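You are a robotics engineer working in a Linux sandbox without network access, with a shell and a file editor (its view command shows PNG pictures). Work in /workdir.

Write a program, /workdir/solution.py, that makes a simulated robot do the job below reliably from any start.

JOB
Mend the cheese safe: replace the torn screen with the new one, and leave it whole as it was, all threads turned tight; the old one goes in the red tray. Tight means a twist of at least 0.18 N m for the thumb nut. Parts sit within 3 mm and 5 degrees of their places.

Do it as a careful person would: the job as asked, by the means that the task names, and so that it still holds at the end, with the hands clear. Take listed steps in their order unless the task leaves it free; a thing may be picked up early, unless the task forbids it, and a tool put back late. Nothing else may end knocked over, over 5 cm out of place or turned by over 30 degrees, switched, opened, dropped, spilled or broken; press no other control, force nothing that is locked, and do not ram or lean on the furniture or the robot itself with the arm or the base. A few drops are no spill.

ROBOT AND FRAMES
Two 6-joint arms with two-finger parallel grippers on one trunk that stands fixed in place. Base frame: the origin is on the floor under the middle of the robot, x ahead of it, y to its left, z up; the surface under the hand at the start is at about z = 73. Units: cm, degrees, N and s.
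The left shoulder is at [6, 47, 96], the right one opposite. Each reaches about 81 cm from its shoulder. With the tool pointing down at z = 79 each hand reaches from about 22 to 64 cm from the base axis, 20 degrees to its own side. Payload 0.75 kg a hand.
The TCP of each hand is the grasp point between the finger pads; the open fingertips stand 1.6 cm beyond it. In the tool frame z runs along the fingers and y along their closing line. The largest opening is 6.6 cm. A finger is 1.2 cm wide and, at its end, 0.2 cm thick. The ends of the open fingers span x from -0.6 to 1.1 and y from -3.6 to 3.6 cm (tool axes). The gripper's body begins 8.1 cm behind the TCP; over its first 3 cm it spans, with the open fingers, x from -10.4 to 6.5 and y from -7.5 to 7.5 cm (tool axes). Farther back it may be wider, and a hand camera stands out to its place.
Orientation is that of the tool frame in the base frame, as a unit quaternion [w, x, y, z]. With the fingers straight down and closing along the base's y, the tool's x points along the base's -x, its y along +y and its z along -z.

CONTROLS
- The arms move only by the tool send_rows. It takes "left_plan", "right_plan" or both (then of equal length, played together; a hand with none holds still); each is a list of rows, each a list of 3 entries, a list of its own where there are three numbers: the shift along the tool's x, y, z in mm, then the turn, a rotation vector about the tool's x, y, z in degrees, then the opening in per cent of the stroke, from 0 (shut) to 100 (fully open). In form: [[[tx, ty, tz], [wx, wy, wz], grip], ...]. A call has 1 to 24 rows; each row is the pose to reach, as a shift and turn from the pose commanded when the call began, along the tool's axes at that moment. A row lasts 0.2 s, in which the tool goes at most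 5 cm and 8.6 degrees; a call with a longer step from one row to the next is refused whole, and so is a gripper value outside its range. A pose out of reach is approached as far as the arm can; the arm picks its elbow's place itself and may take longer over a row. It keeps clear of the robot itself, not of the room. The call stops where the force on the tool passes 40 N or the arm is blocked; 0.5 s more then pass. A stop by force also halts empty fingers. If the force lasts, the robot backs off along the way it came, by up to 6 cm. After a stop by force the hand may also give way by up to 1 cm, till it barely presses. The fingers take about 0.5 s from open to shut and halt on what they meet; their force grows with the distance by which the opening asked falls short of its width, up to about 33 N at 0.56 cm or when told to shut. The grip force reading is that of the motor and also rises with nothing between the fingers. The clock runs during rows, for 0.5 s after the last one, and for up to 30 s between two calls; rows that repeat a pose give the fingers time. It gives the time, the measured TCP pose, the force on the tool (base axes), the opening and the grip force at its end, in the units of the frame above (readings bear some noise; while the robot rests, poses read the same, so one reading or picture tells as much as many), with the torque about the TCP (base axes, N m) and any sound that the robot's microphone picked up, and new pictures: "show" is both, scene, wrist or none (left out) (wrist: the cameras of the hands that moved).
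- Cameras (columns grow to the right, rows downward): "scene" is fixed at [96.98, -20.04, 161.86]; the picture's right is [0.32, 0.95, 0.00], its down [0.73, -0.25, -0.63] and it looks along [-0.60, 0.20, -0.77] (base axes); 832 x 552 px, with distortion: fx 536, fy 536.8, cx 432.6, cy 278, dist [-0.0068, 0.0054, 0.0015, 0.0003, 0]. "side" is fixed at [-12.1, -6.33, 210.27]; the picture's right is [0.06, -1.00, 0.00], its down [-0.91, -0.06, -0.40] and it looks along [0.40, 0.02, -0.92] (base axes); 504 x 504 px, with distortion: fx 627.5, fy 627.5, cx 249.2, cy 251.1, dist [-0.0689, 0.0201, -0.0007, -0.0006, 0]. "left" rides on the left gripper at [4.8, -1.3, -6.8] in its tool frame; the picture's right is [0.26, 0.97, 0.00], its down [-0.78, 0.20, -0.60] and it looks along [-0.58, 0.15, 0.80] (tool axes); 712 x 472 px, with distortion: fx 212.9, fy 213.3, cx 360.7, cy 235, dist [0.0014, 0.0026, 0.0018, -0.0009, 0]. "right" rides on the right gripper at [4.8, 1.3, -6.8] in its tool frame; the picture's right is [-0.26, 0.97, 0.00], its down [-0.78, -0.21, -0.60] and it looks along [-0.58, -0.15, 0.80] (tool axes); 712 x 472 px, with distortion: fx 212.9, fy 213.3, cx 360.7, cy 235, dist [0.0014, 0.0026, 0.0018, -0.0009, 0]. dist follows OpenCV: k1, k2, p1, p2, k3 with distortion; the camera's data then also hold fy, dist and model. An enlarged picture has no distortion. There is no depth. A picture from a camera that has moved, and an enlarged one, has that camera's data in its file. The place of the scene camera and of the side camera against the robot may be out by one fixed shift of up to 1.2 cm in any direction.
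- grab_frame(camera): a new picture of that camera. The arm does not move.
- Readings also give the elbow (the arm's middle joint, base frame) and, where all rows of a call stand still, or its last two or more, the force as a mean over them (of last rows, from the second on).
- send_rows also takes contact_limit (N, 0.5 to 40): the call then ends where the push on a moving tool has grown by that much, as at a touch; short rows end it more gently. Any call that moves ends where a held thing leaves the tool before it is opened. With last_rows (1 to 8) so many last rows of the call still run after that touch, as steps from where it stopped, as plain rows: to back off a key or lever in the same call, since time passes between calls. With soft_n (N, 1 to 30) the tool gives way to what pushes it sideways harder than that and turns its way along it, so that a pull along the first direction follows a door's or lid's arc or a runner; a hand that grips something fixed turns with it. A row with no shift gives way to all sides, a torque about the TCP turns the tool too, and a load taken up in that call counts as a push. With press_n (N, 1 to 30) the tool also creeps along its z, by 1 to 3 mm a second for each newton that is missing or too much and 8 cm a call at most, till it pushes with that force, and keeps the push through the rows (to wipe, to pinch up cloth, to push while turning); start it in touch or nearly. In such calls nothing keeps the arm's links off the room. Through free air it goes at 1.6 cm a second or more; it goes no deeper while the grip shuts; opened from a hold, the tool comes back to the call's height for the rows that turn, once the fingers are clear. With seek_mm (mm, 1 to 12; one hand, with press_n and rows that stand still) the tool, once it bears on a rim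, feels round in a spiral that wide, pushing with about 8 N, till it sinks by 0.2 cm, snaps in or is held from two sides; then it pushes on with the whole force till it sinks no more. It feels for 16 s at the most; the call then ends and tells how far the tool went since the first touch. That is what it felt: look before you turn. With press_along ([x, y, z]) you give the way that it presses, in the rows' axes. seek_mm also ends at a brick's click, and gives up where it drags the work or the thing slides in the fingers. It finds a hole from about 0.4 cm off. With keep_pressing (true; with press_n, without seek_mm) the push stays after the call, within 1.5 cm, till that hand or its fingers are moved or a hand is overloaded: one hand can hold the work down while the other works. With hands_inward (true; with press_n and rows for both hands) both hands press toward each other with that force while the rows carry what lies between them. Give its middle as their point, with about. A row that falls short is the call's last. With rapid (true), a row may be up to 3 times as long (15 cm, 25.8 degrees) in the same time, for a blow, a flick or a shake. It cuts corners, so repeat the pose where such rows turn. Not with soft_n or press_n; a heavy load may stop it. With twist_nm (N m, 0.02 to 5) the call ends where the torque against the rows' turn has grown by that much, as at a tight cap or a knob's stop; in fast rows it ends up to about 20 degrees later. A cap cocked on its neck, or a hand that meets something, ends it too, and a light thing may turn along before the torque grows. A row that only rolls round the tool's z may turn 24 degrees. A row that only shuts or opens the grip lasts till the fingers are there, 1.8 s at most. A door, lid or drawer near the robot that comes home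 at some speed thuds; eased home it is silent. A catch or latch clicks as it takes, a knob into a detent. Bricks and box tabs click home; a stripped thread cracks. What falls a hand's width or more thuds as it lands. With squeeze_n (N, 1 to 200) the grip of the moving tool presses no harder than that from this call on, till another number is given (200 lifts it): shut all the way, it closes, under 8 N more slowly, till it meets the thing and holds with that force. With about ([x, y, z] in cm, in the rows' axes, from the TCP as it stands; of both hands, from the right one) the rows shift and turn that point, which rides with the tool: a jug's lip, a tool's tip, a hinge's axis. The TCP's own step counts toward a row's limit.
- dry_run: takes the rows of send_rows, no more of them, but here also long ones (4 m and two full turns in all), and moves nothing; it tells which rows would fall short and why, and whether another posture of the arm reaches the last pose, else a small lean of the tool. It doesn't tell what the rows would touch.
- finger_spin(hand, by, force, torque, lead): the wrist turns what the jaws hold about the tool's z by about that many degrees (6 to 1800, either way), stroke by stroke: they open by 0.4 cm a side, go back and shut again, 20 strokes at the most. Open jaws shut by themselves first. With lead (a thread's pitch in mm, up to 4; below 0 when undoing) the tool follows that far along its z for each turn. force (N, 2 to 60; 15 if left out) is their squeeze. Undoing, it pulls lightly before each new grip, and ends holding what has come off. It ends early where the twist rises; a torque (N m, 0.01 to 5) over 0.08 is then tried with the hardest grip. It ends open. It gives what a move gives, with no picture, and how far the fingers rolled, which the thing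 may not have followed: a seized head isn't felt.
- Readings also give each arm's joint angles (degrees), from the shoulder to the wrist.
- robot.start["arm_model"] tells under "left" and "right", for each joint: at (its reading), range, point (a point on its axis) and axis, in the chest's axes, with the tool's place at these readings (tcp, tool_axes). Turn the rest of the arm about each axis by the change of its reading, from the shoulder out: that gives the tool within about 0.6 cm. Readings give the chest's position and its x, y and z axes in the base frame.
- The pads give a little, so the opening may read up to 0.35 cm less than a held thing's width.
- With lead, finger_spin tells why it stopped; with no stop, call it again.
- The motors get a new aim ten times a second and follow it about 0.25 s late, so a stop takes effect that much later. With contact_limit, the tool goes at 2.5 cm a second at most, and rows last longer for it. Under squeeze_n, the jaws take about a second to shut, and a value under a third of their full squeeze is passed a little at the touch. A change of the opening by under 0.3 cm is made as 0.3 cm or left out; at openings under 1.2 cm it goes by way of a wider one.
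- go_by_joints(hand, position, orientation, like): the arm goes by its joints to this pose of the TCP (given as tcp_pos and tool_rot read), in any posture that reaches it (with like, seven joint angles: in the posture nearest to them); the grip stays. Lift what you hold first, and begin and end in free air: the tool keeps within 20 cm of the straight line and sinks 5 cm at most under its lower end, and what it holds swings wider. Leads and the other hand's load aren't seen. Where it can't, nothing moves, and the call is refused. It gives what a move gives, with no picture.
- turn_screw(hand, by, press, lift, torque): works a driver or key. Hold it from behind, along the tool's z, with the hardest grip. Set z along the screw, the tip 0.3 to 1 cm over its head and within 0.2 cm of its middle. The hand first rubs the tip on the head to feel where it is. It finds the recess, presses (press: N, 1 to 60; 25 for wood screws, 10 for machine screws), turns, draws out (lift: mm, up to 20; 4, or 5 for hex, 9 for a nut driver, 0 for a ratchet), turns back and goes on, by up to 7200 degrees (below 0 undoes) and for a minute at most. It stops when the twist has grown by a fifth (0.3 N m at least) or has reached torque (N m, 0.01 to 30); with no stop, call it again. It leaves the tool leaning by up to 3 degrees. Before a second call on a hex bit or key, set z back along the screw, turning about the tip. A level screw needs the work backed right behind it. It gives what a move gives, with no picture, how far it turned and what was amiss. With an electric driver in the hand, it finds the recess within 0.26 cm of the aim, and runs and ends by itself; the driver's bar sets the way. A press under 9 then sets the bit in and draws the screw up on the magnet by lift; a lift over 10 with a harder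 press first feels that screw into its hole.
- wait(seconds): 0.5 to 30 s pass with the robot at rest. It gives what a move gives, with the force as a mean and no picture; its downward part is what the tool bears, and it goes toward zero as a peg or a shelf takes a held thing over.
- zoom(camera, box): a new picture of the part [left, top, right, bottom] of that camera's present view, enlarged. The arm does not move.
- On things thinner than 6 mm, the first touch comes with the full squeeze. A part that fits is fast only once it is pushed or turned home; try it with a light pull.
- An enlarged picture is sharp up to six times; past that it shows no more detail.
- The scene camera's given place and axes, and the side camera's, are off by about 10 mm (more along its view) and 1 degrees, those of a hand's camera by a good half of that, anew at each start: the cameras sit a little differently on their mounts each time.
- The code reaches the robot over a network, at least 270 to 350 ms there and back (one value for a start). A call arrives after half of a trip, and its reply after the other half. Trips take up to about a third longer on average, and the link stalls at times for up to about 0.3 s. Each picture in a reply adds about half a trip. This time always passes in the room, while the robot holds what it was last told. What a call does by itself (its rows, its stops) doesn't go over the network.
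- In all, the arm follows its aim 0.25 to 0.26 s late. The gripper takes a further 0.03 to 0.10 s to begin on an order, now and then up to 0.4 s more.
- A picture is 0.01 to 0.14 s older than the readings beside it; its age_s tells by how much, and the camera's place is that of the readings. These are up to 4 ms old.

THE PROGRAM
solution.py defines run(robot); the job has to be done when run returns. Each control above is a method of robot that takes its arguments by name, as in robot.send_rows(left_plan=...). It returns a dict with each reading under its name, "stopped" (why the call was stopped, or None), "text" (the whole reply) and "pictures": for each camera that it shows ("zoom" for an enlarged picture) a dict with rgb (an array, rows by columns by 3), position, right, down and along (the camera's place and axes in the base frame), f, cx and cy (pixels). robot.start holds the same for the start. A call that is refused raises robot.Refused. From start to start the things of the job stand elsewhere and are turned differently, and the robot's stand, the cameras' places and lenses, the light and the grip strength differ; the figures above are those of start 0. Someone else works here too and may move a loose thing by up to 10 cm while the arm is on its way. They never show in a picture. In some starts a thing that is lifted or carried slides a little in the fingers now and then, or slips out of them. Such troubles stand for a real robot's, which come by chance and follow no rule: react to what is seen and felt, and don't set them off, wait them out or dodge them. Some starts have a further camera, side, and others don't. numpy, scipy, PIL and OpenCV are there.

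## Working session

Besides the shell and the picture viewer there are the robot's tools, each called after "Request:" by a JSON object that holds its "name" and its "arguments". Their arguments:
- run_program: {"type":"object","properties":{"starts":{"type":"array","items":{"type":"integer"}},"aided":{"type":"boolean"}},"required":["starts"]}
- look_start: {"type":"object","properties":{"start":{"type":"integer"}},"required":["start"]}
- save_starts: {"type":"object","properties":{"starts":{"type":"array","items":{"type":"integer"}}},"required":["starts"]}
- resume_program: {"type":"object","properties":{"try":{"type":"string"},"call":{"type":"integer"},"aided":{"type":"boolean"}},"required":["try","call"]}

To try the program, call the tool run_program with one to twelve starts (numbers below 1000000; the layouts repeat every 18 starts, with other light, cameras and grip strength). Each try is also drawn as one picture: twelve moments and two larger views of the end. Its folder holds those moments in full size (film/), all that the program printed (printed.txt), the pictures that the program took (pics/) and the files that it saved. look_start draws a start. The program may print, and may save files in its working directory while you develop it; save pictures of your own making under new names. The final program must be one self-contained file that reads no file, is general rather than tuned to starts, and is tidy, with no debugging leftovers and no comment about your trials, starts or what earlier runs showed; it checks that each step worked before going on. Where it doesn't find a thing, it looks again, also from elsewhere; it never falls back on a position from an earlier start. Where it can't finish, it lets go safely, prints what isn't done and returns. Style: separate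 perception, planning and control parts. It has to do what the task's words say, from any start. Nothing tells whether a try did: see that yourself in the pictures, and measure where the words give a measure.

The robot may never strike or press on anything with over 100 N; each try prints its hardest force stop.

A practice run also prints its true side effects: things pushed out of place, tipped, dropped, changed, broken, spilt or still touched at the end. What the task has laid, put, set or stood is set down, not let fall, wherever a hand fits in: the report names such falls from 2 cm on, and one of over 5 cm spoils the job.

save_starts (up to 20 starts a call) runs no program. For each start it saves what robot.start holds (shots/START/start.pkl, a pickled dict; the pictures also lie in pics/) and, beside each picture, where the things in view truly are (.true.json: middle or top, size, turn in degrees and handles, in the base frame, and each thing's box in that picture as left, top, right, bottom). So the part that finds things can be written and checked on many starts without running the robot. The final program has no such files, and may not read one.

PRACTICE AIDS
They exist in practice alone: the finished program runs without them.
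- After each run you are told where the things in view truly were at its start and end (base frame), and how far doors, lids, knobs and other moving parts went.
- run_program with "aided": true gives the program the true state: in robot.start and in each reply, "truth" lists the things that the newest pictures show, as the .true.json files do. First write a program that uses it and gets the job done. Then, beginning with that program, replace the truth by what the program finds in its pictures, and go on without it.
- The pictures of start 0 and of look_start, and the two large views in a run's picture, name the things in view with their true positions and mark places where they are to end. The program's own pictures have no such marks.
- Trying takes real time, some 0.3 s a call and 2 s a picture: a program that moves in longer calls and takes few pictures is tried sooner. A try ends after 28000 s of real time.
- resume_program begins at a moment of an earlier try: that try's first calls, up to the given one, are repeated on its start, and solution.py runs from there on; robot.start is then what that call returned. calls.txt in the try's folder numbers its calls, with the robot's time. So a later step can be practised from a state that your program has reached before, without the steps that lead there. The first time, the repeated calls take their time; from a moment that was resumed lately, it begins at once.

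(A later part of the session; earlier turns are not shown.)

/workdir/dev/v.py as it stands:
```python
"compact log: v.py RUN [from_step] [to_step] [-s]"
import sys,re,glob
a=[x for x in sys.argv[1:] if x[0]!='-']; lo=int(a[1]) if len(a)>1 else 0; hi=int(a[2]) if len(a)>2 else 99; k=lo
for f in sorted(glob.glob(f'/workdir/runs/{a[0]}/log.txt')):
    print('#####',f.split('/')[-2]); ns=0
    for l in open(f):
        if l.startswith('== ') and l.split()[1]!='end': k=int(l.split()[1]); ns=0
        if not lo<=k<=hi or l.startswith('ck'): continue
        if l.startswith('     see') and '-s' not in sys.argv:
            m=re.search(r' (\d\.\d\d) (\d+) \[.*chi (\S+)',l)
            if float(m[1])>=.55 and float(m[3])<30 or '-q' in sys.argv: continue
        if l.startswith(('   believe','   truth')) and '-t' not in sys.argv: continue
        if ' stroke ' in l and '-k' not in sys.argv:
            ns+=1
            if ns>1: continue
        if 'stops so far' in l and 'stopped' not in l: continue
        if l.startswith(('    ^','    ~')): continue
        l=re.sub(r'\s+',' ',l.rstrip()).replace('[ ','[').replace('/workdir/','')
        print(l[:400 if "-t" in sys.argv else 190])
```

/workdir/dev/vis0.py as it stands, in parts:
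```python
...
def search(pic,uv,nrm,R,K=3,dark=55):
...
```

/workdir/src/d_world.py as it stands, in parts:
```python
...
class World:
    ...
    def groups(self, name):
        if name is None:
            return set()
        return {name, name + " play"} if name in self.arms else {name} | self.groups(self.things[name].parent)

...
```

```bash
cd /workdir && cat src/b_shapes.py src/c_picture.py src/e_search.py
```

```text
# ======================================================================== shapes

class Solid:
    """A convex body. One without a colour is never looked for: it only hides what is behind it."""

    def __init__(self, corners, colour=None):
        self.corners, self.colour = np.array(corners, float), colour
        self.middle = self.corners.mean(0)
        hull = ConvexHull(self.corners)
        self.planes = np.unique(hull.equations.round(6), axis=0)
        pairs = [(i, j) for i, around in enumerate(hull.neighbors) for j in around
                 if j > i and norm(hull.equations[i] - hull.equations[j]) > 1e-5]
        self.ends = np.array([self.corners[np.intersect1d(hull.simplices[i], hull.simplices[j])]
                              for i, j in pairs])
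        self.sides = hull.equations[np.array(pairs)]
        self.wire = np.vstack([np.linspace(a, b, min(int(norm(b - a) / 1.2) + 2, 16)) for a, b in self.ends])

    def moved(self, pose):
        return Solid(apply(pose, self.corners), self.colour)

    def outline(self, eye, spacing):
        """Points along the silhouette as seen from `eye`: the columns of an Outline."""
        facing = self.sides @ np.r_[eye, 1] > 0
        rim = facing[:, 0] != facing[:, 1]
        starts, spans = self.ends[rim, 0], self.ends[rim, 1] - self.ends[rim, 0]
        lengths = norm(spans, axis=1)
        counts = np.round(lengths / spacing + 0.2).astype(int)
        which = np.repeat(np.arange(len(counts)), counts)
        shares = (np.arange(len(which)) - (np.cumsum(counts) - counts)[which] + 0.5) / counts[which]
        return (starts[which] + spans[which] * shares[:, None], (spans / lengths[:, None])[which],
                -self.sides[rim, :, :3].sum(1)[which], lengths[which] / counts[which],
                np.full(len(which), self.colour))

    def hides(self, eye, points):
        height = self.planes @ np.r_[eye, 1] + 0.02
        rate = (points - eye) @ self.planes[:, :3].T
        crossing = -height / np.where(abs(rate) < 1e-9, 1e-9, rate)
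        enter = np.where(rate < 0, crossing, -np.inf).max(1)
        leave = np.where(rate >= 0, crossing, np.inf).min(1)
        return (enter < leave) & (enter < 1) & (leave > 0)


def box(x, y, z, colour=None, bevel=0.0):
    """A box between the given bounds, with its edges cut back by `bevel`."""
    corners = np.array([[a, b, c] for a in x for b in y for c in z], float)
    if bevel:
        inward = bevel * np.sign(corners.mean(0) - corners)
        corners = np.vstack([corners + inward * (1 - axis) for axis in np.eye(3)])
    return Solid(corners, colour)


def turned(profile, colour=None, half=0.0):
    """An upright round body from its (radius, height) profile; with `half`, a square one with round corners."""
    angles = np.radians(np.arange(7.5, 360, 15))
    around = np.c_[np.cos(angles), np.sin(angles)]
    return Solid([[*(radius * way + half * np.sign(way)), height] for radius, height in profile for way in around],
                 colour)


def moved(solids, pose):
    return [solid.moved(pose) for solid in solids]


def span(half):
    return -half, half


def marks(colour, weight, points):
    """Places where a thing shows a colour or, with a negative weight, does not."""
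    return [(*point, colour, weight / len(points)) for point in points]


def ring(half, height, count=4):
    return [apply(frame(rot_z(turn)), (half, along, height)) for turn in (0, 90, 180, 270)
            for along in np.linspace(-half, half, count, endpoint=False)]


def extent(shape):
    """A shape's half width and height."""
    top = np.vstack([solid.corners for solid in shape.bulk]).max(0)
    return top[:2].max(), top[2]


def resting(solids, rotation):
    """The pose in which a body, turned so, rests on the ground with its middle over the origin."""
    corners = np.vstack([solid.corners for solid in solids]) @ rotation.T
    low, high = corners.min(0), corners.max(0)
    return frame(rotation, (*-(low + high)[:2] / 2, -low[2]))


def finger_section(side, opening, back, swell=0.0):
    return [[x, side * (opening / 2 + y), FINGER_END - back]
            for x in (-0.23 - 0.324 * back - swell, 0.78 + 0.205 * back + swell)
            for y in (0.01 + 0.085 * back - swell, 0.17 + 0.433 * back + swell)]


@lru_cache(maxsize=None)
def hand(opening):
    """A hand in its tool frame."""
    def finger(side, tip, root, swell=0.0, colour=None):
        return Solid(finger_section(side, opening, tip, swell) + finger_section(side, opening, root, swell), colour)

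    seen = [part for side in (-1, 1) for part in (finger(side, 0, 2.6, colour="black"), finger(side, 2.2, 7, 0.1))]
    bulk = [part for side in (-1, 1) for part in (finger(side, 0, 4), finger(side, 4, 9.7, 0.4))]
    return Shape(seen, bulk + HAND_BODY, [])


# What a thing looks like, what must not be hit, the colours by which its place is found, and the poses that it may
# have at such a place.
Shape = namedtuple("Shape", "solids bulk marks rests",
                   defaults=[[frame(rot_z(turn)) for turn in (0, 15, -15, 30, -30, 45)]])
NOTHING = Shape([], [], [])

TABLE_HEIGHT = 73.0
TABLE = Shape([], [box((0, 100), span(85), (-20, 0))], [])
ROBOT_BEAM = box((-15, 17), span(60), (60, 90))
FINGER_END, WIDEST = 1.62, 6.6
PADS = shift(0.27, 0, 1.0)
HAND_BODY = [Solid([[x, y, z] for x, z in ((3, -9), (3, -7.4), (5.6, -6.1), (6.6, -7.6), (6.2, -9))
                    for y in span(2.6)]),
             box((-4, 3.5), span(7.5), (-15, -8.1)), box((-11.8, -4), span(2.8), (-15, -8.1)),
             box(span(3.5), span(3.5), (-24, -15))]

# A nut's, the roof's and a screen's frames have their origin in the middle of the underside.
NUT_WIDTH, NUT_MIDDLE, PITCH, THREAD = 2.6, 1.1, 0.1, 0.6
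NUT = Shape([turned([(1.22, 0.55), (1.3, 0.62), (1.3, 1.53), (1.22, 1.6)], "brass"),
             turned([(0.68, 0), (0.68, 0.6)], "brass"), turned([(0.31, 1.59), (0.31, 1.6)], "hollow")],
            [box(span(1.2), span(1.2), (0, 1.6))],
            marks("brass", 1, [(0, 0, 1.2), *ring(0.5, 1.2, 1)]) + marks("brass", -1, ring(2.8, 1.2, 2)))
NUT = NUT._replace(rests=[resting(NUT.solids, rot_z(turn) @ rot([0, slant, 0])) for slant, turns in
                          ((0, 1), (180, 1), (90, 8), (44, 8)) for turn in range(0, 45 * turns, 45)])

KNOB_WIDTH, KNOB_MIDDLE = 2.7, 3.1
ROOF = Shape([box(span(9.6), span(9.6), (0, 1), "white"), box(span(9.6), span(9.6), (0.99, 1), "white"),
              turned([(1.1, 2.2), (1.35, 2.45), (1.35, 3.7), (1.1, 4.0)], "blue"), turned([(1.1, 1), (0.9, 2.3)])],
             [box(span(9.6), span(9.6), (0, 1)), box(span(1.25), span(1.25), (1, 4))],
             marks("blue", 0.5, [(0, 0, 3)]) + marks("pale", 0.5, ring(5, 1) + ring(8.4, 1))
             + marks("pale", -0.3, ring(11, 1)) + marks("blue", -0.6, ring(5, 1)))

SCREEN_THICK, SCREEN_HALF, SCREEN_TALL, SCREEN_LIFT = 0.68, 6.84, 12.9, 14.0
SCREEN = Shape([*(box(span(0.34), span(SCREEN_HALF), z, "blue", 0.08) for z in ((0, 1.5), (11.4, 12.9))),
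                *(box(span(0.34), y, (0, 12.9), "blue", 0.08) for y in ((-6.84, -5.34), (5.34, 6.84))),
                box(span(0.04), span(5.4), (1.4, 11.5))],
               [box(span(0.34), span(SCREEN_HALF), (0, SCREEN_TALL))],
               marks("blue", 1, ring(5.9, 0.7)) + marks("blue", -0.6, ring(3, 0.7) + ring(8.4, 0.7)))
ON_ITS_BACK = resting(SCREEN.bulk, rot([0, -90, 0]))
SCREEN = SCREEN._replace(rests=[frame(rot_z(turn)) @ ON_ITS_BACK for turn in range(0, 180, 15)])
UPSIDE_DOWN = frame(rot([180, 0, 0]), (0, 0, SCREEN_TALL))

# The other frames have their origin on the table, under the thing's middle.
HOLDER_SLOT = shift(z=1.0)
HOLDER = Shape([box(span(4), span(8.5), (0, 3), "wood", 0.1)], [box(span(4), span(8.5), (0, 3))], [])
FULL_HOLDER = Shape(HOLDER.solids + moved(SCREEN.solids, HOLDER_SLOT), HOLDER.bulk + moved(SCREEN.bulk, HOLDER_SLOT),
                    marks("blue", 0.35, [(0, y, 13.2) for y in range(-6, 7, 2)])
                    + marks("blue", 0.35, [(0, y, z) for y in span(6.1) for z in (5, 8, 11)])
                    + marks("blue", -0.4, [(0, y, z) for y in (-9, 0, 9) for z in (8, 16)])
                    + marks("wood", 0.3, [(x, y, 3) for x in span(2.5) for y in (-7.5, -3, 3, 7.5)]))

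TRAY_FLOOR, TRAY_INSIDE = 0.4, 8.7
TRAY = Shape([turned([(1.15, 0), (1.42, 2.5)], "red", 7.5)],
             [box(span(9), span(9), (0, TRAY_FLOOR)),
              *(box((8.5, 9), span(9), (0, 2.5)).moved(frame(rot_z(turn))) for turn in (0, 90, 180, 270))],
             marks("red", 1, ring(3, 1) + ring(7.6, 1)) + marks("red", -1, ring(10.8, 1)))

POST_TOP, ROOF_TOP, STUD_TOP = 15.2, 16.2, 17.6
ROOF_SEAT = shift(z=POST_TOP)
STUDS = [shift(-7.75, 7.75, ROOF_TOP), shift(7.75, -7.75, ROOF_TOP)]
SLOTS = [frame(rot_z(turn)) @ shift(-7.4, 0, 2.2) for turn in (0, 90, 180, 270)]
STUD = Shape([turned([(0.25, 0), (0.25, STUD_TOP - ROOF_TOP)], "brass")], [], [])
# A post's core and the lips of its grooves bury each other's edges where their faces are flush.
POST = [box((6.9, 8.47), (6.9, 8.47), (2.2, POST_TOP + 0.03), "white"), box((6.35, 7), (6.35, 7), (2.2, POST_TOP)),
        *(box(*bounds, (2.2, POST_TOP), "white") for bounds in permutations([(7.8, 8.5), (6.35, 8.47)]))]
BARE_STUD = turned([(0.25, -1), (0.25, STUD_TOP - ROOF_TOP)], "brass")
STUD_BULK = [box(span(0.25), span(0.25), (-1, 1.4)).moved(stud) for stud in STUDS]
SAFE_BULK = [box(span(8.8), span(8.8), (0, POST_TOP))] + STUD_BULK
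SAFE_FRAME = [box((6.35, 8.5), (6.35, 8.5), (0, POST_TOP)).moved(frame(rot_z(turn)))
              for turn in (0, 90, 180, 270)] + STUD_BULK
ROOF_MARKS = [(x, y, z + POST_TOP, *rest) for x, y, z, *rest in ROOF.marks]
ROOFED_SAFE = Shape(moved(ROOF.solids, ROOF_SEAT) + SAFE_BULK[:1], moved(ROOF.bulk, ROOF_SEAT) + SAFE_BULK, ROOF_MARKS)
SHUT_SAFE = Shape(ROOFED_SAFE.solids + [part.moved(stud) for stud in STUDS for part in NUT.solids],
                  ROOFED_SAFE.bulk + [part.moved(stud) for stud in STUDS for part in NUT.bulk],
                  ROOF_MARKS + [(*apply(stud, point), colour, 0.3 * weight) for stud in STUDS
                                for *point, colour, weight in NUT.marks])


@lru_cache(maxsize=None)
def open_safe(empty=None):
    """The safe without its roof, and without the screen of one slot."""
    slots = [slot for index, slot in enumerate(SLOTS) if index != empty]
    solids = [part.moved(slot) for slot in slots for part in SCREEN.solids]
    solids += [part.moved(frame(rot_z(turn))) for turn in (0, 90, 180, 270) for part in POST]
    solids += [BARE_STUD.moved(stud) for stud in STUDS] + [box(span(8.8), span(8.8), (0, 2.2))]
    bars = [apply(slot, (0, y, 12.2)) for slot in slots for y in (-5, -2, 2, 5)]
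    return Shape(solids, SAFE_BULK, marks("blue", 1, bars) + marks("blue", -0.5, ring(11, 14.4) + ring(4, 14.4)))


# ======================================================================== perception: pictures

def is_blue(rgb):
    r, g, b = np.moveaxis(rgb, -1, 0)
    return (b > 1.35 * r + 8) & (b > 1.08 * g) & (b > 40)


def is_brass(rgb):
    r, g, b = np.moveaxis(rgb, -1, 0)
    return (r > 1.2 * b + 10) & (g > 1.1 * b + 6) & (g > 0.45 * r) & (g < 1.08 * r) & (r > 25)


def is_red(rgb):
    r, g, b = np.moveaxis(rgb, -1, 0)
    return (r > 1.3 * g + 10) & (r > 1.25 * b + 10) & (g < 1.3 * b + 8) & (r > 55)


def is_wood(rgb):
    r, g, b = np.moveaxis(rgb, -1, 0)
    return (r > 1.08 * g) & (r > 1.25 * b) & (g > b) & (r > 45)


def is_white(rgb):
    top, low = rgb.max(-1), rgb.min(-1)
    return (top > 70) & (top - low < 0.27 * top)


def is_black(rgb):
    top, low = rgb.max(-1), rgb.min(-1)
    return (top < 75) & (top - low < 0.3 * top + 6)


COLOURS = {"blue": is_blue, "brass": is_brass, "red": is_red, "wood": is_wood, "white": is_white,
           "black": is_black}


class Picture:
    """A camera's picture with its lens and the pose that the robot gives for it."""

    def __init__(self, camera, data, gain=1.0):
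        self.camera = camera
        self.rgb = np.asarray(data["rgb"])
        self.set_gain(gain)
        self.size = np.array(self.rgb.shape[1::-1])
        self.focus = np.array([data["f"], data.get("fy", data["f"])], float)
        self.centre = np.array([data["cx"], data["cy"]], float)
        self.distortion = np.array(data.get("dist", np.zeros(5)), float)
        self.pose = frame(squared_up([data["right"], data["down"], data["along"]]), data["position"])

    def set_gain(self, gain):
        self.smooth = cv2.GaussianBlur(self.rgb.astype(np.float32), (0, 0), 0.7) * np.float32(gain)
        self.brightest = np.full(3, 255.0) * gain

    def project(self, points):
        """Pixels of points given in the camera's frame."""
        depth = np.maximum(points[..., 2], 1e-3)
        x, y = points[..., 0] / depth, points[..., 1] / depth
        k1, k2, p1, p2 = self.distortion[:4]
        rr = np.minimum(x * x + y * y, 8.0)
        gain = 1 + rr * (k1 + rr * k2)
        flat = np.stack([x * gain + 2 * p1 * x * y + p2 * (rr + 2 * x * x),
                         y * gain + p1 * (rr + 2 * y * y) + 2 * p2 * x * y], -1)
        return flat * self.focus + self.centre

    def inside(self, pixels, margin=4):
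        return ((pixels > margin) & (pixels < self.size - 1 - margin)).all(-1)

    def colours(self, pixels):
        grid = np.clip(pixels, -1e4, 1e4).reshape(len(pixels), -1, 2).astype(np.float32)
        found = cv2.remap(self.smooth, grid[..., 0], grid[..., 1], cv2.INTER_LINEAR,
                          borderMode=cv2.BORDER_REPLICATE)
        return found.reshape(*pixels.shape[:-1], 3)

    def burnt_out(self, pixels):
        """Where the picture is too bright to show the edge of something white."""
        return (self.colours(pixels[:, None])[:, 0] / self.brightest).min(1) > 0.94


# ======================================================================== perception: fitting outlines

Outline = namedtuple("Outline", "points along inward length colour")
Fit = namedtuple("Fit", "pose information share count")
EDGE_BLUR = {"red": 0.1, "wood": 0.1, "brass": 0.035}  # for things with rounded or knurled edges


def hidden(solids, eye, points):
    """Which of the points are behind one of the solids."""
    behind = np.zeros(len(points), bool)
    for solid in solids:
        behind |= solid.hides(eye, points)
    return behind


def visible_outline(picture, solids, pose, screens):
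    """The sampled outline of a thing at `pose` in the camera's frame, as far as the picture can show it."""
    eye = inv(pose)[:3, 3]
    pieces = [solid.outline(eye, np.clip(4 * norm(solid.middle - eye) / picture.focus[0], 0.12, 0.5))
              for solid in solids if solid.colour]
    line = Outline(*(np.concatenate(column) for column in zip(*pieces)))
    points = apply(pose, line.points)
    keep = (points[:, 2] > 2) & picture.inside(picture.project(points)) & ~hidden(solids, eye, line.points)
    for other_pose, other_solids in screens:
        back = inv(other_pose)
        keep[keep] = ~hidden(other_solids, back[:3, 3], apply(back, points[keep]))
    return Outline(*(column[keep] for column in line))


def outward_normals(picture, pose, line):
    pixels = picture.project(apply(pose, line.points))
    along = picture.project(apply(pose, line.points + 0.01 * line.along)) - pixels
    normals = np.c_[along[:, 1], -along[:, 0]] / np.maximum(norm(along, axis=1), 1e-9)[:, None]
    inward = picture.project(apply(pose, line.points + 0.01 * line.inward)) - pixels
    return pixels, normals * np.where((inward * normals).sum(1) > 0, -1, 1)[:, None]


def paleness(rgb):
    return (rgb.min(-1) + 10) / (rgb.max(-1) + 10)


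def ends_patch(picture, inner, outer, colours):
    """Whether a patch of the colour can end between each pair of inner and outer samples. Brass may glare."""
    good = np.zeros(inner.shape[:-1], bool)
    for name in np.unique(colours):
        rows = colours == name
        within, without = inner[rows], outer[rows]
        if name == "hollow":
            good[rows] = within.sum(-1) < 0.85 * without.sum(-1)
            continue
        good[rows] = COLOURS[name](within)
        if name != "white":
            good[rows] &= ~COLOURS[name](without) | (paleness(without) > paleness(within) + 0.15)
        if name == "brass":
            within, without = ((rgb / picture.brightest)[..., :2].min(-1) for rgb in (within, without))
            good[rows] |= (within > 0.94) & (without < 0.85)
    return good


def find_edges(picture, pixels, normals, reach, colours):
    """Along each outward normal, the offsets of the strongest edges that end a patch of the colour."""
    steps = np.arange(-np.ceil(reach.max()) - 3, np.ceil(reach.max()) + 3.5)
    lines = pixels[:, None] + steps[None, :, None] * normals[:, None]
    across = np.c_[-normals[:, 1], normals[:, 0]][:, None]
    profile = sum(picture.colours(lines + k * across) for k in (-1.2, 0, 1.2)) / 3
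    slope = norm(profile[:, 2:] - profile[:, :-2], axis=2) / 2
    before, middle, after = slope[:, 1:-3], slope[:, 2:-2], slope[:, 3:-1]
    good = (middle >= before) & (middle > after) & (middle > 2.0) & (abs(steps[3:-3]) <= reach[:, None])
    good &= ends_patch(picture, profile[:, 1:-5], profile[:, 6:], colours)
    bend = np.minimum(before - 2 * middle + after, -1e-6)
    offsets = steps[3:-3] + np.clip(0.5 * (before - after) / bend, -0.5, 0.5)
    strength = np.where(good, middle, 0)
    best = np.argsort(-strength, 1)[:, :3]
    strength = np.take_along_axis(strength, best, 1)
    return np.where(strength > 0.3 * strength[:, :1], np.take_along_axis(offsets, best, 1), 1e3)


def fit_outline(picture, solids, expected, doubt, screens=(), first=None):
    """Refine a thing's pose in the camera's frame by its outline.

    `doubt` is the covariance of `expected`; `screens` lists (pose, solids) of what may hide the thing;
    `first` is a better guess to begin from.
    """
    pose, prior, fit = expected if first is None else first, inv(doubt + 1e-8 * np.eye(6)), None
    for widest in (25, 10, 4, 3) if first is None else (8, 5, 3):
        line = visible_outline(picture, solids, pose, screens)
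        if len(line.points) >= 8:
            pixels = picture.project(apply(pose, line.points))
            clear = ~is_black(picture.colours(pixels[:, None])[:, 0]) | np.isin(line.colour, ("black", "hollow"))
            line = Outline(*(column[clear] for column in line))
        if len(line.points) < 8:
            return None
        pixels, normals = outward_normals(picture, pose, line)

        def drift(trial):
            return ((picture.project(apply(trial, line.points)) - pixels) * normals).sum(1)

        slopes = np.stack([drift(pose @ nudge(step)) / 0.01 for step in 0.01 * np.eye(6)], 1)
        blur = np.array([EDGE_BLUR.get(colour, 0.02) for colour in line.colour])
        noise = np.hypot(0.3, blur * picture.focus[0] / apply(pose, line.points)[:, 2])
        spread = np.sqrt(np.einsum("ij,jk,ik->i", slopes, doubt, slopes))
        reach = np.minimum(2.5 * spread + 3 * noise + 1.5, widest * np.clip(noise / 0.6, 1, 2))
        edges = find_edges(picture, pixels, normals, reach, line.colour)
        for scale in (0.7, 0.5, 0.35, 0.25, 0.18, 0.18):
            misses = edges - drift(pose)[:, None]
            miss = misses[np.arange(len(misses)), abs(misses).argmin(1)]
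            width = np.maximum(scale * reach, 2 * noise)
            weight = line.length / 2.0 / noise ** 2 / (1 + (miss / width) ** 2) ** 2
            information = slopes.T @ (slopes * weight[:, None])
            pull = slopes.T @ (weight * miss) - prior @ step_of(inv(expected) @ pose)
            pose = pose @ nudge(np.linalg.solve(information + prior, pull))
        close = abs(miss) < 2.5 * noise
        excused = ~close & (line.colour == "white") & picture.burnt_out(pixels + 2 * normals)
        fit = Fit(pose, information, close.sum() / (len(close) - 0.75 * excused.sum()), int(close.sum()))
        TRACE(picture, pose, line, close)
    return fit


def rough_poses(picture, solids, expected, doubt, screens=(), count=5):
    """The likeliest few poses of a thing whose place is too uncertain for following its edges."""
    random = np.random.default_rng(0)
    values, vectors = np.linalg.eigh(doubt + 1e-8 * np.eye(6))
    root = vectors * np.sqrt(values)
    line = visible_outline(picture, solids, expected, screens)
    if len(line.points) < 8:
        return []
    share = np.zeros(len(line.points))
    for name in np.unique(line.colour):
        share[line.colour == name] = 1 / np.sqrt((line.colour == name).sum())
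    chosen = random.choice(len(share), min(90, len(share)), replace=False, p=share / share.sum())
    line = Outline(*(column[chosen] for column in line))
    normals = outward_normals(picture, expected, line)[1][:, None]

    def scores(draws, gap):
        steps = draws @ root.T
        turns = Rotation.from_rotvec(np.radians(steps[:, 3:])).as_matrix()
        points = np.einsum("nij,pj->pni", turns, line.points) + steps[:, :3]
        pixels = picture.project(apply(expected, points))
        inner, outer = picture.colours(pixels - gap * normals), picture.colours(pixels + gap * normals)
        tint = norm(inner / (inner.sum(-1, keepdims=True) + 30) - outer / (outer.sum(-1, keepdims=True) + 30),
                    axis=-1)
        good = ends_patch(picture, inner, outer, line.colour) & picture.inside(pixels) & ~is_black(outer)
        return (good * np.minimum(tint / 0.03, 1)).mean(0) - 0.004 * (draws ** 2).sum(1)

    draws = 1.3 * random.standard_normal((5000, 6))
    for gap, scatter in ((5, 0.35), (4, 0.2), (3, 0.1)):
        best = draws[np.argsort(-scores(draws, gap))[:40]]
        draws = np.vstack([best, np.repeat(best, 30, 0) + scatter * random.standard_normal((1200, 6))])
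    found = []
    for draw in draws[np.argsort(-scores(draws, 2))[:300]]:
        if len(found) < count and all(norm(draw - other) > 1.0 for other in found):
            found.append(draw)
    return [expected @ nudge(root @ draw) for draw in found]


# ======================================================================== perception: searching the table

GRID = np.stack(np.meshgrid(np.arange(0.0, 101), np.arange(-85.0, 86), indexing="ij"), -1)
AHEAD = GRID[..., 0] > 18


def cells_at(height):
    return np.dstack([GRID, np.full(GRID.shape[:2], height)])


def seen_from_above(picture, camera, height):
    """A picture's colours over the grid at some height; black where it shows nothing."""
    points = apply(inv(camera), cells_at(height))
    pixels = picture.project(points)
    return picture.colours(pixels) * (picture.inside(pixels, 1) & (points[..., 2] > 2))[..., None]


def tint(rgb):
    return (rgb + 3) / (rgb.sum(-1, keepdims=True) + 9)


class Survey:
    """A picture laid over the table, for finding things by their colours and for finding free room."""

    def __init__(self, world, picture, sought=None):
        self.picture, self.camera = picture, world.pose(picture.camera + " camera")
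        self.height = world.pose("table")[2, 3]
        self.known = [part for name, thing in world.things.items() if thing.shape.solids and world.root(name) != sought
                      for part in moved(thing.shape.bulk, world.pose(name))]
        middle = seen_from_above(picture, self.camera, self.height)[40:80, 45:125].reshape(-1, 3)
        middle = middle[~is_black(middle)]
        self.table = np.median(middle, 0) if len(middle) > 200 else np.zeros(3)

    def is_table(self, rgb):
        shade = rgb.sum(-1) / (self.table.sum() + 1)
        return (norm(tint(rgb) - tint(self.table), axis=-1) < 0.022) & (shade > 0.45) & (shade < 1.6)

    def mask(self, colour, height):
        """Where the grid shows a colour at some height, apart from the things that are known."""
        rgb = seen_from_above(self.picture, self.camera, self.height + height)
        if colour == "pale":
            shown = is_white(rgb) & ~self.is_table(rgb)
        else:
            shown = self.is_table(rgb) if colour == "table" else COLOURS[colour](rgb)
        shown[shown] = ~hidden(self.known, self.camera[:3, 3], cells_at(self.height + height)[shown])
        return np.float32(shown)

    def best_place(self, shape, allowed, level):
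        """The score and the place, at some level over the table, at which a thing's marks fit best."""
        masks = {key: self.mask(key[0], level + key[1]) for key in {(colour, z) for _, _, z, colour, _ in shape.marks}}
        masks = {key: np.pad(cv2.GaussianBlur(mask, (0, 0), 0.6), 16) for key, mask in masks.items()}
        found = []
        for yaw in range(-90, 90, 5):
            score = np.zeros(GRID.shape[:2], np.float32)
            for x, y, z, colour, weight in shape.marks:
                row, column = np.round(rot_z(yaw)[:2, :2] @ (x, y) + 16).astype(int)
                score += weight * masks[colour, z][row:row + len(score), column:column + score.shape[1]]
            cell = np.unravel_index(np.argmax(score * allowed), score.shape)
            found.append((float(score[cell]), frame(rot_z(yaw), (*GRID[cell], level))))
        return max(found, key=lambda place: place[0])


def likely_places(surveys, shape, areas):
    """Where the pictures show a thing in the areas given for some levels, the place with the most support first."""
    found = [survey.best_place(shape, area, level) for survey in surveys for level, area in areas.items()]

    def support(place):
        return place[0] ** 3 + sum(score ** 3 for score, pose in found if norm(pose[:3, 3] - place[1][:3, 3]) < 6)

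    places = []
    for score, pose in sorted(found, key=support, reverse=True):
        if score > 0.25 and all(norm(pose[:3, 3] - other[:3, 3]) > 5 for other in places):
            places.append(pose)
    return places


def near(point, distance):
    return norm(GRID - point[:2], axis=-1) < distance


def bare_table(surveys):
    """For each cell of the grid, how far it is from the nearest one not seen to be bare table."""
    bare = np.uint8(np.max([survey.mask("table", 0) for survey in surveys], 0))
    bare = cv2.morphologyEx(bare, cv2.MORPH_CLOSE, np.ones((2, 2), np.uint8))
    return cv2.distanceTransform(np.pad(bare, 1), cv2.DIST_L2, 5)[1:-1, 1:-1]


def inland(bare):
    """For each cell of the grid, how far it is from the table's edge."""
    top = cv2.fillConvexPoly(np.zeros(bare.shape, np.uint8), cv2.convexHull(cv2.findNonZero(np.uint8(bare > 2.5))), 1)
    return cv2.distanceTransform(np.pad(top, 1), cv2.DIST_L2, 5)[1:-1, 1:-1]


def tear_area(world, picture, slot):
    """How much of a tear's red-brown rim a picture shows in the mesh of one of the safe's slots, in square cm."""
    cells = np.stack(np.meshgrid(0, np.arange(-4.8, 4.9, 0.1), np.arange(2.0, 11, 0.1)), -1)[:, 0]
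    pixels = picture.project(apply(world.within(picture.camera + " camera", "safe") @ SLOTS[slot], cells))
    r, g, b = np.moveaxis(picture.colours(pixels), -1, 0)
    rusty = np.uint8((r > 1.22 * g) & (g > 1.04 * b) & (r > 30) & picture.inside(pixels))
    return 0.01 * cv2.morphologyEx(rusty, cv2.MORPH_TOPHAT, np.ones((11, 11), np.uint8)).sum()
```

```bash
cd /workdir && grep -c SETBACK runs/036*/log.txt; grep -h SETBACK runs/036_start1{8,9}[0-5]*/log.txt runs/036_start18[68]/log.txt| cut -c1-150; cat > dev/t48.py <<'EOF'
"safe drift per step from aided logs"
import sys,glob,re,numpy as np
for f in sorted(glob.glob(f'/workdir/runs/{sys.argv[1]}/log.txt')):
    out=[];p0=None;k=None
    for l in open(f):
        if l.startswith('== '): k=l.split()[1]
        m=re.search(r'truth \[cheese safe \[([-\d.]+), ([-\d.]+), [-\d.]+\] ([-\d.]+)',l)
        if m:
            p=np.array(m.groups(),float)
            if p0 is not None:
                d=p-p0; d[2]=(d[2]+180)%360-180
                if np.hypot(*d[:2])>.25 or abs(d[2])>1: out.append(f'{k}:{np.hypot(*d[:2]):.1f}/{d[2]:.0f}')
            p0=p
    print(f.split('/')[-2],' '.join(out))
EOF
python dev/t48.py '03[46]*'
```

```text
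runs/036_start180/log.txt:0
runs/036_start181/log.txt:0
runs/036_start182/log.txt:0
runs/036_start183/log.txt:1
runs/036_start184/log.txt:0
runs/036_start185/log.txt:1
runs/036_start186/log.txt:1
runs/036_start188/log.txt:0
runs/036_start190/log.txt:0
runs/036_start191/log.txt:1
runs/036_start194/log.txt:0
runs/036_start196/log.txt:5
n736 t1513.8 SETBACK Stopped('the right arm stopped in row 2 (right hand): the held thing left the tool; the commanded pose is now the measured one')
n380 t827.0 SETBACK Stopped('the left arm stopped in row 5 (left hand): the held thing left the tool; the commanded pose is now the measured one')
n230 t484.8 SETBACK Stopped('the left arm stopped in row 15 (left hand): the held thing left the tool; the commanded pose is now the measured one')
n600 t1246.9 SETBACK Trouble('the first nut has jammed')
034_start101 8:0.5/-3 9:0.3/-1 10:0.9/-6
034_start104 2:0.7/1
034_start112 2:0.3/0
034_start113 2:0.3/1 3:0.5/-2 9:1.0/-5 10:0.7/-2
034_start114 2:0.3/1 3:1.3/6 9:1.0/-5 10:0.8/1
034_start115 2:0.6/0 3:0.2/2 9:0.6/1 10:0.9/0
034_start116 3:0.5/-3 8:0.4/0 9:0.5/-2 10:0.2/-2
034_start117 9:0.5/0 10:0.9/-4
034_start119 
034_start122 2:0.5/1 3:0.3/0 9:0.5/-2 10:0.8/1
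036_start180 9:0.3/-2 10:1.0/3
036_start181 9:0.8/-4 10:0.9/-1
036_start182 9:1.0/-5 10:0.6/1
036_start183 8:0.6/-4 9:0.3/-1 10:2.6/-16
036_start184 9:0.5/1 10:0.7/0
036_start185 2:0.3/1 3:0.3/-1 9:0.3/-1 10:0.4/1
036_start186 2:0.7/2 9:0.5/3 10:0.9/1
036_start188 10:0.9/-5
036_start190 9:0.3/2 10:0.3/-1
036_start191 4:0.3/-2 9:0.6/-2 10:0.8/-5
036_start194 2:0.6/1 3:0.3/0 9:0.4/0
036_start196 
```

```bash
cd /workdir && python dev/v.py 036_start183 7 11 -q | cut -c1-170 | head -150
```

```text
##### 036_start183
== 7 put in the new screen n293 t653.6 real 1250
n293 t653.6 hold left [-0. -1.13 12.5 -116.4 116.4 20.53]
n303 t672.3 grasp new screen left 0.58 32.7
n331 t719.0 felt new screen 0 False 0.6 [0.44 0.12 -0.15 0.46 0.07 -0.16]
n331 t719.0 ends [0.44 0.34 0.45 0.46 0.29 1.54] visionerr [0.02 0.01 0.02]
n334 t725.8 felt new screen 0 False 0.3 [-0.06 0.03 -0.07 -0.07 -0.02 -0.07]
n334 t725.8 ends [-0.06 0.25 0.23 -0.07 0.2 1.33] visionerr [-0.03 0.04 0. ]
n337 t732.7 felt new screen 0 False -0.1 [0.04 0.07 0.07 0.06 0.02 0.08]
n337 t732.7 ends [0.04 0.29 -0.03 0.06 0.24 1.08] visionerr [-0.04 0.05 0.06]
n340 t739.5 felt new screen 0 False -0.35 [-0.08 0.04 0.14 -0.04 0. 0.13]
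n340 t739.5 ends [-0.08 0.26 -0.21 -0.04 0.22 0.88] visionerr [-0.02 0.02 0.06]
n343 t746.4 felt new screen 0 False -0.55 [-0.06 0.01 0.28 -0.09 -0.04 0.31]
n343 t746.4 ends [-0.06 0.23 -0.27 -0.09 0.18 0.86] visionerr [-0.03 0.09 0.02]
n347 t754.2 felt new screen 1 False 0.6 [0.23 0.04 -0.2 0.27 -0. -0.26]
n347 t754.2 ends [0.23 -0.18 1.5 0.27 -0.22 0.34] visionerr [0.01 0.03 -0.05]
n350 t761.1 felt new screen 1 False 0.3 [-0. -0.03 0.05 -0.1 -0.07 0.06]
n350 t761.1 ends [-0. -0.25 1.45 -0.1 -0.29 0.36] visionerr [0. 0.03 0.03]
n353 t767.9 felt new screen 1 False -0.1 [0. 0. 0.1 -0.03 -0.04 0.16]
n353 t767.9 ends [0. -0.22 1.1 -0.03 -0.26 0.06] visionerr [0.05 0.05 0.01]
n356 t774.7 felt new screen 1 False -0.35 [-0.08 -0.07 0.09 0.02 -0.13 -0.01]
n356 t774.7 ends [-0.08 -0.29 0.84 0.02 -0.35 -0.36] visionerr [0.02 0.02 0.06]
n359 t781.5 felt new screen 1 True 0.3 [0.05 -0.01 0.03 0.03 -0.04 0.01]
n359 t781.5 ends [0.05 -0.01 0.33 0.03 -0.04 -0.59] visionerr [-0.04 0.11 0.01]
n362 t788.4 felt new screen 1 True -0.1 [0.09 -0.05 0.02 0.03 -0.07 -0.12]
n362 t788.4 ends [0.09 -0.05 -0.08 0.03 -0.07 -0.72] visionerr [-0.01 0.09 0.04]
n365 t795.2 felt new screen 1 True -0.35 [-0.03 -0.08 0.05 -0.06 -0.08 -0.12]
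n365 t795.2 ends [-0.03 -0.08 -0.3 -0.06 -0.08 -0.72] visionerr [-0.03 0.05 0.04]
n368 t799.0 pushed 9.29 [0. -0.07 9.32 -0.12 0.22 0.13] [2.1 -2. 3.3]
n371 t802.8 pushed 6.1 [0.02 -0.03 6.09 0.24 0.05 -0.17] [0.2 -0.8 4. ]
n374 t806.7 pushed 2.9 [0.04 -0.02 3.05 -0.03 0.07 -0.06] [0.9 -1. 4.2]
n377 t810.5 pushed -0.3 [-0.08 0.16 0.02 0.11 0.05 -0. ] [-0.2 -0.6 6.3]
n380 t815.5 seated [-0.02 0. 0.18 0. 0. -0. ]
== 8 put the roof back n380 t815.5 real 1486
n380 t815.5 take roof right -47.14 24
n392 t840.2 grasp roof right 2.68 33.6
n411 t877.9 felt roof 0 False 0.6 [-0.03 -0.1 -0.25 0.01 -0.03 -0.21]
n411 t877.9 ends [-0.03 -0.1 0.35 0.01 -0.03 1.49] visionerr [-0.07 0.04 0.02]
n414 t884.7 felt roof 0 False 0.3 [0.24 0.08 0.01 0.1 -0.02 -0.02]
n414 t884.7 ends [0.24 0.08 0.31 0.1 -0.02 1.38] visionerr [-0.07 0.06 0.04]
n417 t891.5 felt roof 0 False -0.1 [-0.13 -0.11 -0.32 -0.13 -0.07 -0.37]
n417 t891.5 ends [-0.13 -0.11 -0.42 -0.13 -0.07 0.63] visionerr [0.01 0.05 0.11]
n420 t898.3 felt roof 0 True 0.3 [-0.12 -0.08 -0.47 -0.06 0. -0.47]
n420 t898.3 ends [-0.12 -0.08 -1.07 -0.06 0. -0.17] visionerr [-0.02 0.08 0.08]
n423 t905.1 felt roof 0 True -0.1 [0.04 -0.02 0.2 0.09 0.04 0.22]
n423 t905.1 ends [0.04 -0.02 -0.4 0.09 0.04 0.12] visionerr [-0.06 0.03 0.06]
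n426 t911.9 felt roof 0 True -0.35 [-0.17 0.05 0.56 -0.05 0.17 0.54]
n426 t911.9 ends [-0.17 0.05 -0.04 -0.05 0.17 0.19] visionerr [-0.08 0.06 0.08]
n429 t918.7 felt roof 0 False 0.3 [-0.03 0.02 0.02 -0.12 -0.02 0.08]
n429 t918.7 ends [-0.03 0.02 0.32 -0.12 -0.02 1.48] visionerr [-0.12 0.02 0.1 ]
n432 t925.5 felt roof 0 False -0.1 [0.23 0.06 0.41 0.18 0.04 0.32]
n432 t925.5 ends [0.23 0.06 0.31 0.18 0.04 1.32] visionerr [-0.04 0.05 0.02]
n435 t932.3 felt roof 0 False -0.35 [-0.09 -0.15 -0.15 -0.04 -0.06 -0.17]
n435 t932.3 ends [-0.09 -0.15 -0.5 -0.04 -0.06 0.58] visionerr [-0.04 0.01 0.04]
n438 t939.1 felt roof 0 True 0.3 [-0.08 0.04 -0. -0.01 0.14 -0.01]
n438 t939.1 ends [-0.08 0.04 -0.6 -0.01 0.14 0.29] visionerr [-0.04 -0.02 0.04]
n441 t945.8 felt roof 0 True -0.1 [0.03 0.1 0.19 0.07 0.14 0.22]
n441 t945.8 ends [0.03 0.1 -0.41 0.07 0.14 0.12] visionerr [-0.14 0.04 0.05]
n444 t952.6 felt roof 0 True -0.35 [-0.12 -0.07 0.3 0.1 0.16 0.52]
n444 t952.6 ends [-0.12 -0.07 -0.3 0.1 0.16 0.17] visionerr [-0.07 0. 0.04]
n447 t959.4 felt roof 0 True -0.55 [-0.12 -0.02 -0.03 -0.01 0.09 0.03]
n447 t959.4 ends [-0.12 -0.02 -0.63 -0.01 0.09 -0.52] visionerr [-0.02 -0.02 0.12]
n450 t963.1 pushed -0.3 [-0.14 0.08 0.09 0.06 -0.15 0.14] [0.1 -0.3 4.9]
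n453 t967.4 seated [-0.08 0.05 0.03 -0.06 -0.06 0.47]
== 9 screw the second nut back on n453 t967.4 real 1719
n453 t967.4 take second nut left -32.88 0
n464 t988.1 grasp second nut left 2.41 33.2
n479 t1014.2 felt second nut 0 False 0.6 [-0.08 -0.18 -0.01 -0.08 -0.18 -0.01]
n479 t1014.2 ends [-0.08 -0.18 0.59 -0.08 -0.18 0.59] visionerr [0.04 -0.07 -0.01]
n482 t1022.3 felt second nut 0 False 0.3 [0.02 0.19 -0.07 0.02 0.19 -0.07]
n482 t1022.3 ends [0.02 0.19 0.23 0.02 0.19 0.23] visionerr [0.01 -0. 0.03]
n485 t1030.1 felt second nut 0 False -0.1 [-0.08 -0.07 0.01 -0.08 -0.07 0.01]
n485 t1030.1 ends [-0.08 -0.07 -0.09 -0.08 -0.07 -0.09] visionerr [-0.01 0.01 0.01]
n488 t1036.8 felt second nut 0 False -0.35 [0.02 -0.05 -0.09 0.02 -0.05 -0.09]
n488 t1036.8 ends [0.02 -0.05 -0.44 0.02 -0.05 -0.44] visionerr [-0. -0.01 0.06]
n491 t1040.5 pushed -0.3 [-0.06 -0.04 0.02 0.18 0.48 -0.14] [6.7 -6.4 10.3]
n494 t1045.8 plan left 0 -196.94 103.06
n513 t1088.7 stroke second nut 0.58 [0.03 -0.1 -0.3 ] 0.16 [4.3 -5.8 9.4] 2.41
 !! call 540 send_rows {'stopped': 'stopped in row 7 (left hand): the torque grew by the amount asked; the commanded pose is now the measured one'}
n549 t1184.3 nip second nut -0.0 0.17 [0.38 0.34 0.24] 0
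n556 t1193.5 nip second nut -0.01 0.17 [0.33 0.41 0.33 0.27] 0
n568 t1208.7 nip second nut -0.01 0.17 [0.15 0.21 0.24 0.3 0.32 0.34 0.42 0.35 0.27] 0
n577 t1219.9 nip second nut -0.03 0.17 [0.35 0.36 0.3 0.16] 0
== 10 screw the first nut back on n585 t1236.6 real 2375
n585 t1236.6 take first nut right 33.82 12
n595 t1253.4 grasp first nut right 2.47 32.2
n606 t1272.0 felt first nut 0 False 0.6 [-0.04 0.01 0.01 -0.04 0.01 0.01]
n606 t1272.0 ends [-0.04 0.01 0.61 -0.04 0.01 0.61] visionerr [0.02 -0.13 -0.09]
n608 t1278.2 felt first nut 0 False 0.3 [-0.03 0.02 -0.35 -0.03 0.02 -0.35]
n608 t1278.2 ends [-0.03 0.02 -0.05 -0.03 0.02 -0.05] visionerr [-0.07 -0.13 -0.05]
n610 t1284.4 felt first nut 0 False -0.1 [0.13 -0.03 -0.05 0.13 -0.03 -0.05]
n610 t1284.4 ends [0.13 -0.03 -0.15 0.13 -0.03 -0.15] visionerr [-0.07 -0.16 -0.05]
n612 t1290.6 felt first nut 0 False -0.35 [0.02 -0.06 0.18 0.02 -0.06 0.18]
n612 t1290.6 ends [0.02 -0.06 -0.17 0.02 -0.06 -0.17] visionerr [-0.07 -0.12 -0.07]
n614 t1296.7 felt first nut 0 False -0.55 [0.03 -0.06 -0.03 0.03 -0.06 -0.03]
n614 t1296.7 ends [0.03 -0.06 -0.58 0.03 -0.06 -0.58] visionerr [0.05 -0.12 -0.08]
n616 t1299.9 pushed -0.3 [0.08 -0.06 -0.05 -0.73 0.1 0.12] [5.7 5.7 7.2]
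n619 t1303.7 plan right 0 -109.79 190.21
n637 t1340.7 stroke first nut 0.56 [0.02 0. -0.3 ] 0.13 [14.3 12.3 7.2] 2.43
 !! call 664 send_rows {'stopped': 'stopped in row 5 (right hand): the torque grew by the amount asked; the commanded pose is now the measured one'}
n678 t1440.0 nip first nut -0.04 0.13 [0.19 0.26 0.29 0.32 0.31 0.24 0.07] 0
n689 t1454.0 nip first nut -0.0 0.13 [0.17 0.15 0.12 0.3 0.3 0.25 0.04] 0
n700 t1467.8 nip first nut 0.0 0.13 [0.2 0.15 0.06 0.25 0.35 0.33 0.28 0.14] 0
n712 t1483.0 nip first nut -0.01 0.13 [0.18 0.14 0.16 0.17 0.18 0.16 0.15 0.12 0.2 ] 0
n724 t1498.1 nip first nut -0.02 0.13 [0.14 0.2 0.16 0.17 0.11 0.16 0.06 0.07 0.18] 0
 !! call 736 send_rows {'stopped': 'stopped in row 2 (right hand): the held thing left the tool; the commanded pose is now the measured one'}
n736 t1513.8 SETBACK Stopped('the right arm stopped in row 2 (right hand): the held thing left the tool; the commanded pose is now the measured one')
n739 t1519.1 plan right 0 -109.74 190.26
 !! call 755 send_rows {'stopped': 'stopped in row 3 (right hand): the torque grew by the amount asked; the commanded pose is now the measured one'}
n767 t1563.4 nip first nut -0.04 0.17 [0.09 0.15 0.21 0.15 0.13 -0.03] 0
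n779 t1577.9 nip first nut -0.04 0.17 [0.06 0.05 0.04 0.13 0.13 0.24 0.01] 0
n791 t1592.9 nip first nut -0.04 0.17 [0.13 0.08 0.05 0.13 0.17 0.09 -0.16 -0.03 0.12] 0
n805 t1610.2 nip first nut -0.07 0.17 [0.15 0.14 0.09 -0.03 0.05 0.11 0.15 -0.02 -0.09] 0
n818 t1626.4 nip first nut -0.06 0.17 [0.09 0.17 0.14 0.15 0.09 0.05 0.12 0.2 0.09] 0
n829 t1640.2 nip first nut -0.06 0.17 [0.11 0.02 0.14 0.22 0.13 0.11] 0
n842 t1656.5 nip first nut -0.08 0.17 [0.13 0.09 0.01 0.13 0.16 0.2 0.25 -0.05] 0
n851 t1668.2 nip first nut -0.07 0.17 [0.2 0.17 0.14 0.04] 0
n858 t1676.5 nip first nut -0.08 0.17 [0.31 0.1 ] 0
n866 t1686.5 nip first nut -0.1 0.17 [0.1 0.17 0.23 0.16 0.11] 0
n874 t1696.8 nip first nut -0.08 0.17 [0. 0.06 0.19 0.21 -0.02] 0
n886 t1711.3 nip first nut -0.07 0.17 [0.11 -0.03 0.18 0.24 0.21 0.19 0.08] 0
n897 t1725.1 nip first nut -0.09 0.17 [0.09 0.11 0.03 0.14 0.2 0.18 0.21 -0.01] 0
n909 t1740.1 nip first nut -0.09 0.17 [0.17 0.14 0.05 0.09 0.13 0.17 0.01 -0.04 0.14] 0
n917 t1750.7 nip first nut -0.08 0.17 [0.15 0.1 0.28 0.16] 0
== 11 draw the hands clear n925 t1765.4 real 3801
== end n927 t1770.0 real 3804
```

```bash
cd /workdir && cat dev/t41.py; python dev/t41.py '036_start183' 2>&1 | tail -50; cat dev/t25.py
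```

```text
"true nut turn (against the safe) between pictures while tightening"
import sys,os; sys.path.insert(0,'/workdir/dev'); os.chdir('/tmp')
from harness import *
for run in sorted(glob.glob(f'/workdir/runs/{sys.argv[1]}')):
    f=open(run+'/ops.pkl','rb'); U_(f).load(); T={}
    while True:
        try: name,a,k,o,n,th=U_(f).load()
        except EOFError: break
        if th: T[n]=th
    L=[l.split() for l in open(run+'/log.txt') if re.match(r'n\d+ t\S+ (nip|stroke) ',l)]
    ns=np.array(sorted(T))
    def at(n,which):
        for m in ns[ns>n][:3]:
            sf=get(T[m],'cheese safe'); nuts=[t for t in get(T[m],'thumb nut') if t['centre'][2]>89]
            if sf and nuts:
                S=safe_frame(sf[0]); t=min(nuts,key=lambda t:norm(apply(inv(S),t['centre'])[:2]-which))
                if norm(apply(inv(S),t['centre'])[:2]-which)<2: return t['yaw']-sf[0]['yaw'],sf[0]['yaw']
    job=load(run.split('/')[-1]+'/ck_2')[1]; tr=get(T[ns[40]],'cheese safe') 
    print('##',run.split('_')[-1])
    for nut in ('second','first'):
        idx=[i for i,l in enumerate(L) if l[2]=='nip' and l[3]==nut]
        if not idx: continue
        which=job.studs[nut+' nut'][:2,3]
        if tr and abs(wrap(heading(job.world.pose('safe')[:3,0])-tr[0]['yaw']-90))>90: which=-which
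        out=[]; prev=None
        for l in L[idx[0]-3:idx[-1]+1]:
            if l[3]!=nut: continue
            y=at(int(l[0][1:]),which)
            if y and prev:
                tw=max(map(float,re.findall(r'-?[\d.]+',' '.join(l[7:])))) if l[2]=='nip' else None
                out.append(f"{l[2][0]}{-wrap(y[0]-prev[0]-(0 if l[2]=='nip' else -90))+(0 if l[2]=='nip' else 90):.0f}/{prev[1]-y[1]:.0f}"+(f'({tw})' if tw is not None else ''))
            prev=y
        print(' ',nut,' '.join(out))
## start183
  second s-60/0 s-61/0 n93/0(0.38) n3/0(0.41) n24/1(0.42) n3/0(0.36)
  first s-60/0 s-60/0 n77/0(0.32) n2/0(0.3) n2/1(0.35) n38/0(0.2) n19/1(0.2) n-6/2(0.21) n7/0(0.24) n3/2(0.17) n7/1(0.15) n6/2(0.2) n6/0(0.22) n5/1(0.25) n3/1(0.2) n3/0(0.31) n7/0(0.23) n1/2(0.21) n5/0(0.24) n7/0(0.21) n3/1(0.17) n4/1(0.28)
import sys,os; sys.path.insert(0,'/workdir/dev'); os.chdir('/tmp')
from harness import *
run,lo,hi=sys.argv[1],int(sys.argv[2]),int(sys.argv[3]); names=sys.argv[4:]
f=open(f'/workdir/runs/{run}/ops.pkl','rb'); W=U_(f).load()
while True:
    try: name,a,k,op,n,th=U_(f).load()
    except EOFError: break
    if name=='moved_to' and lo<=n<=hi: print(n,'move',a[0],W.arms[a[0]].forward(a[1])[:3,3],op[a[0]])
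    if name=='picture' and lo<=n<=hi:
        print(n,a[0],*[f"[{t['name']} {t.get('centre')} {t.get('yaw')} {t.get('tilt')}]" for t in th if t['name'] in names])
```

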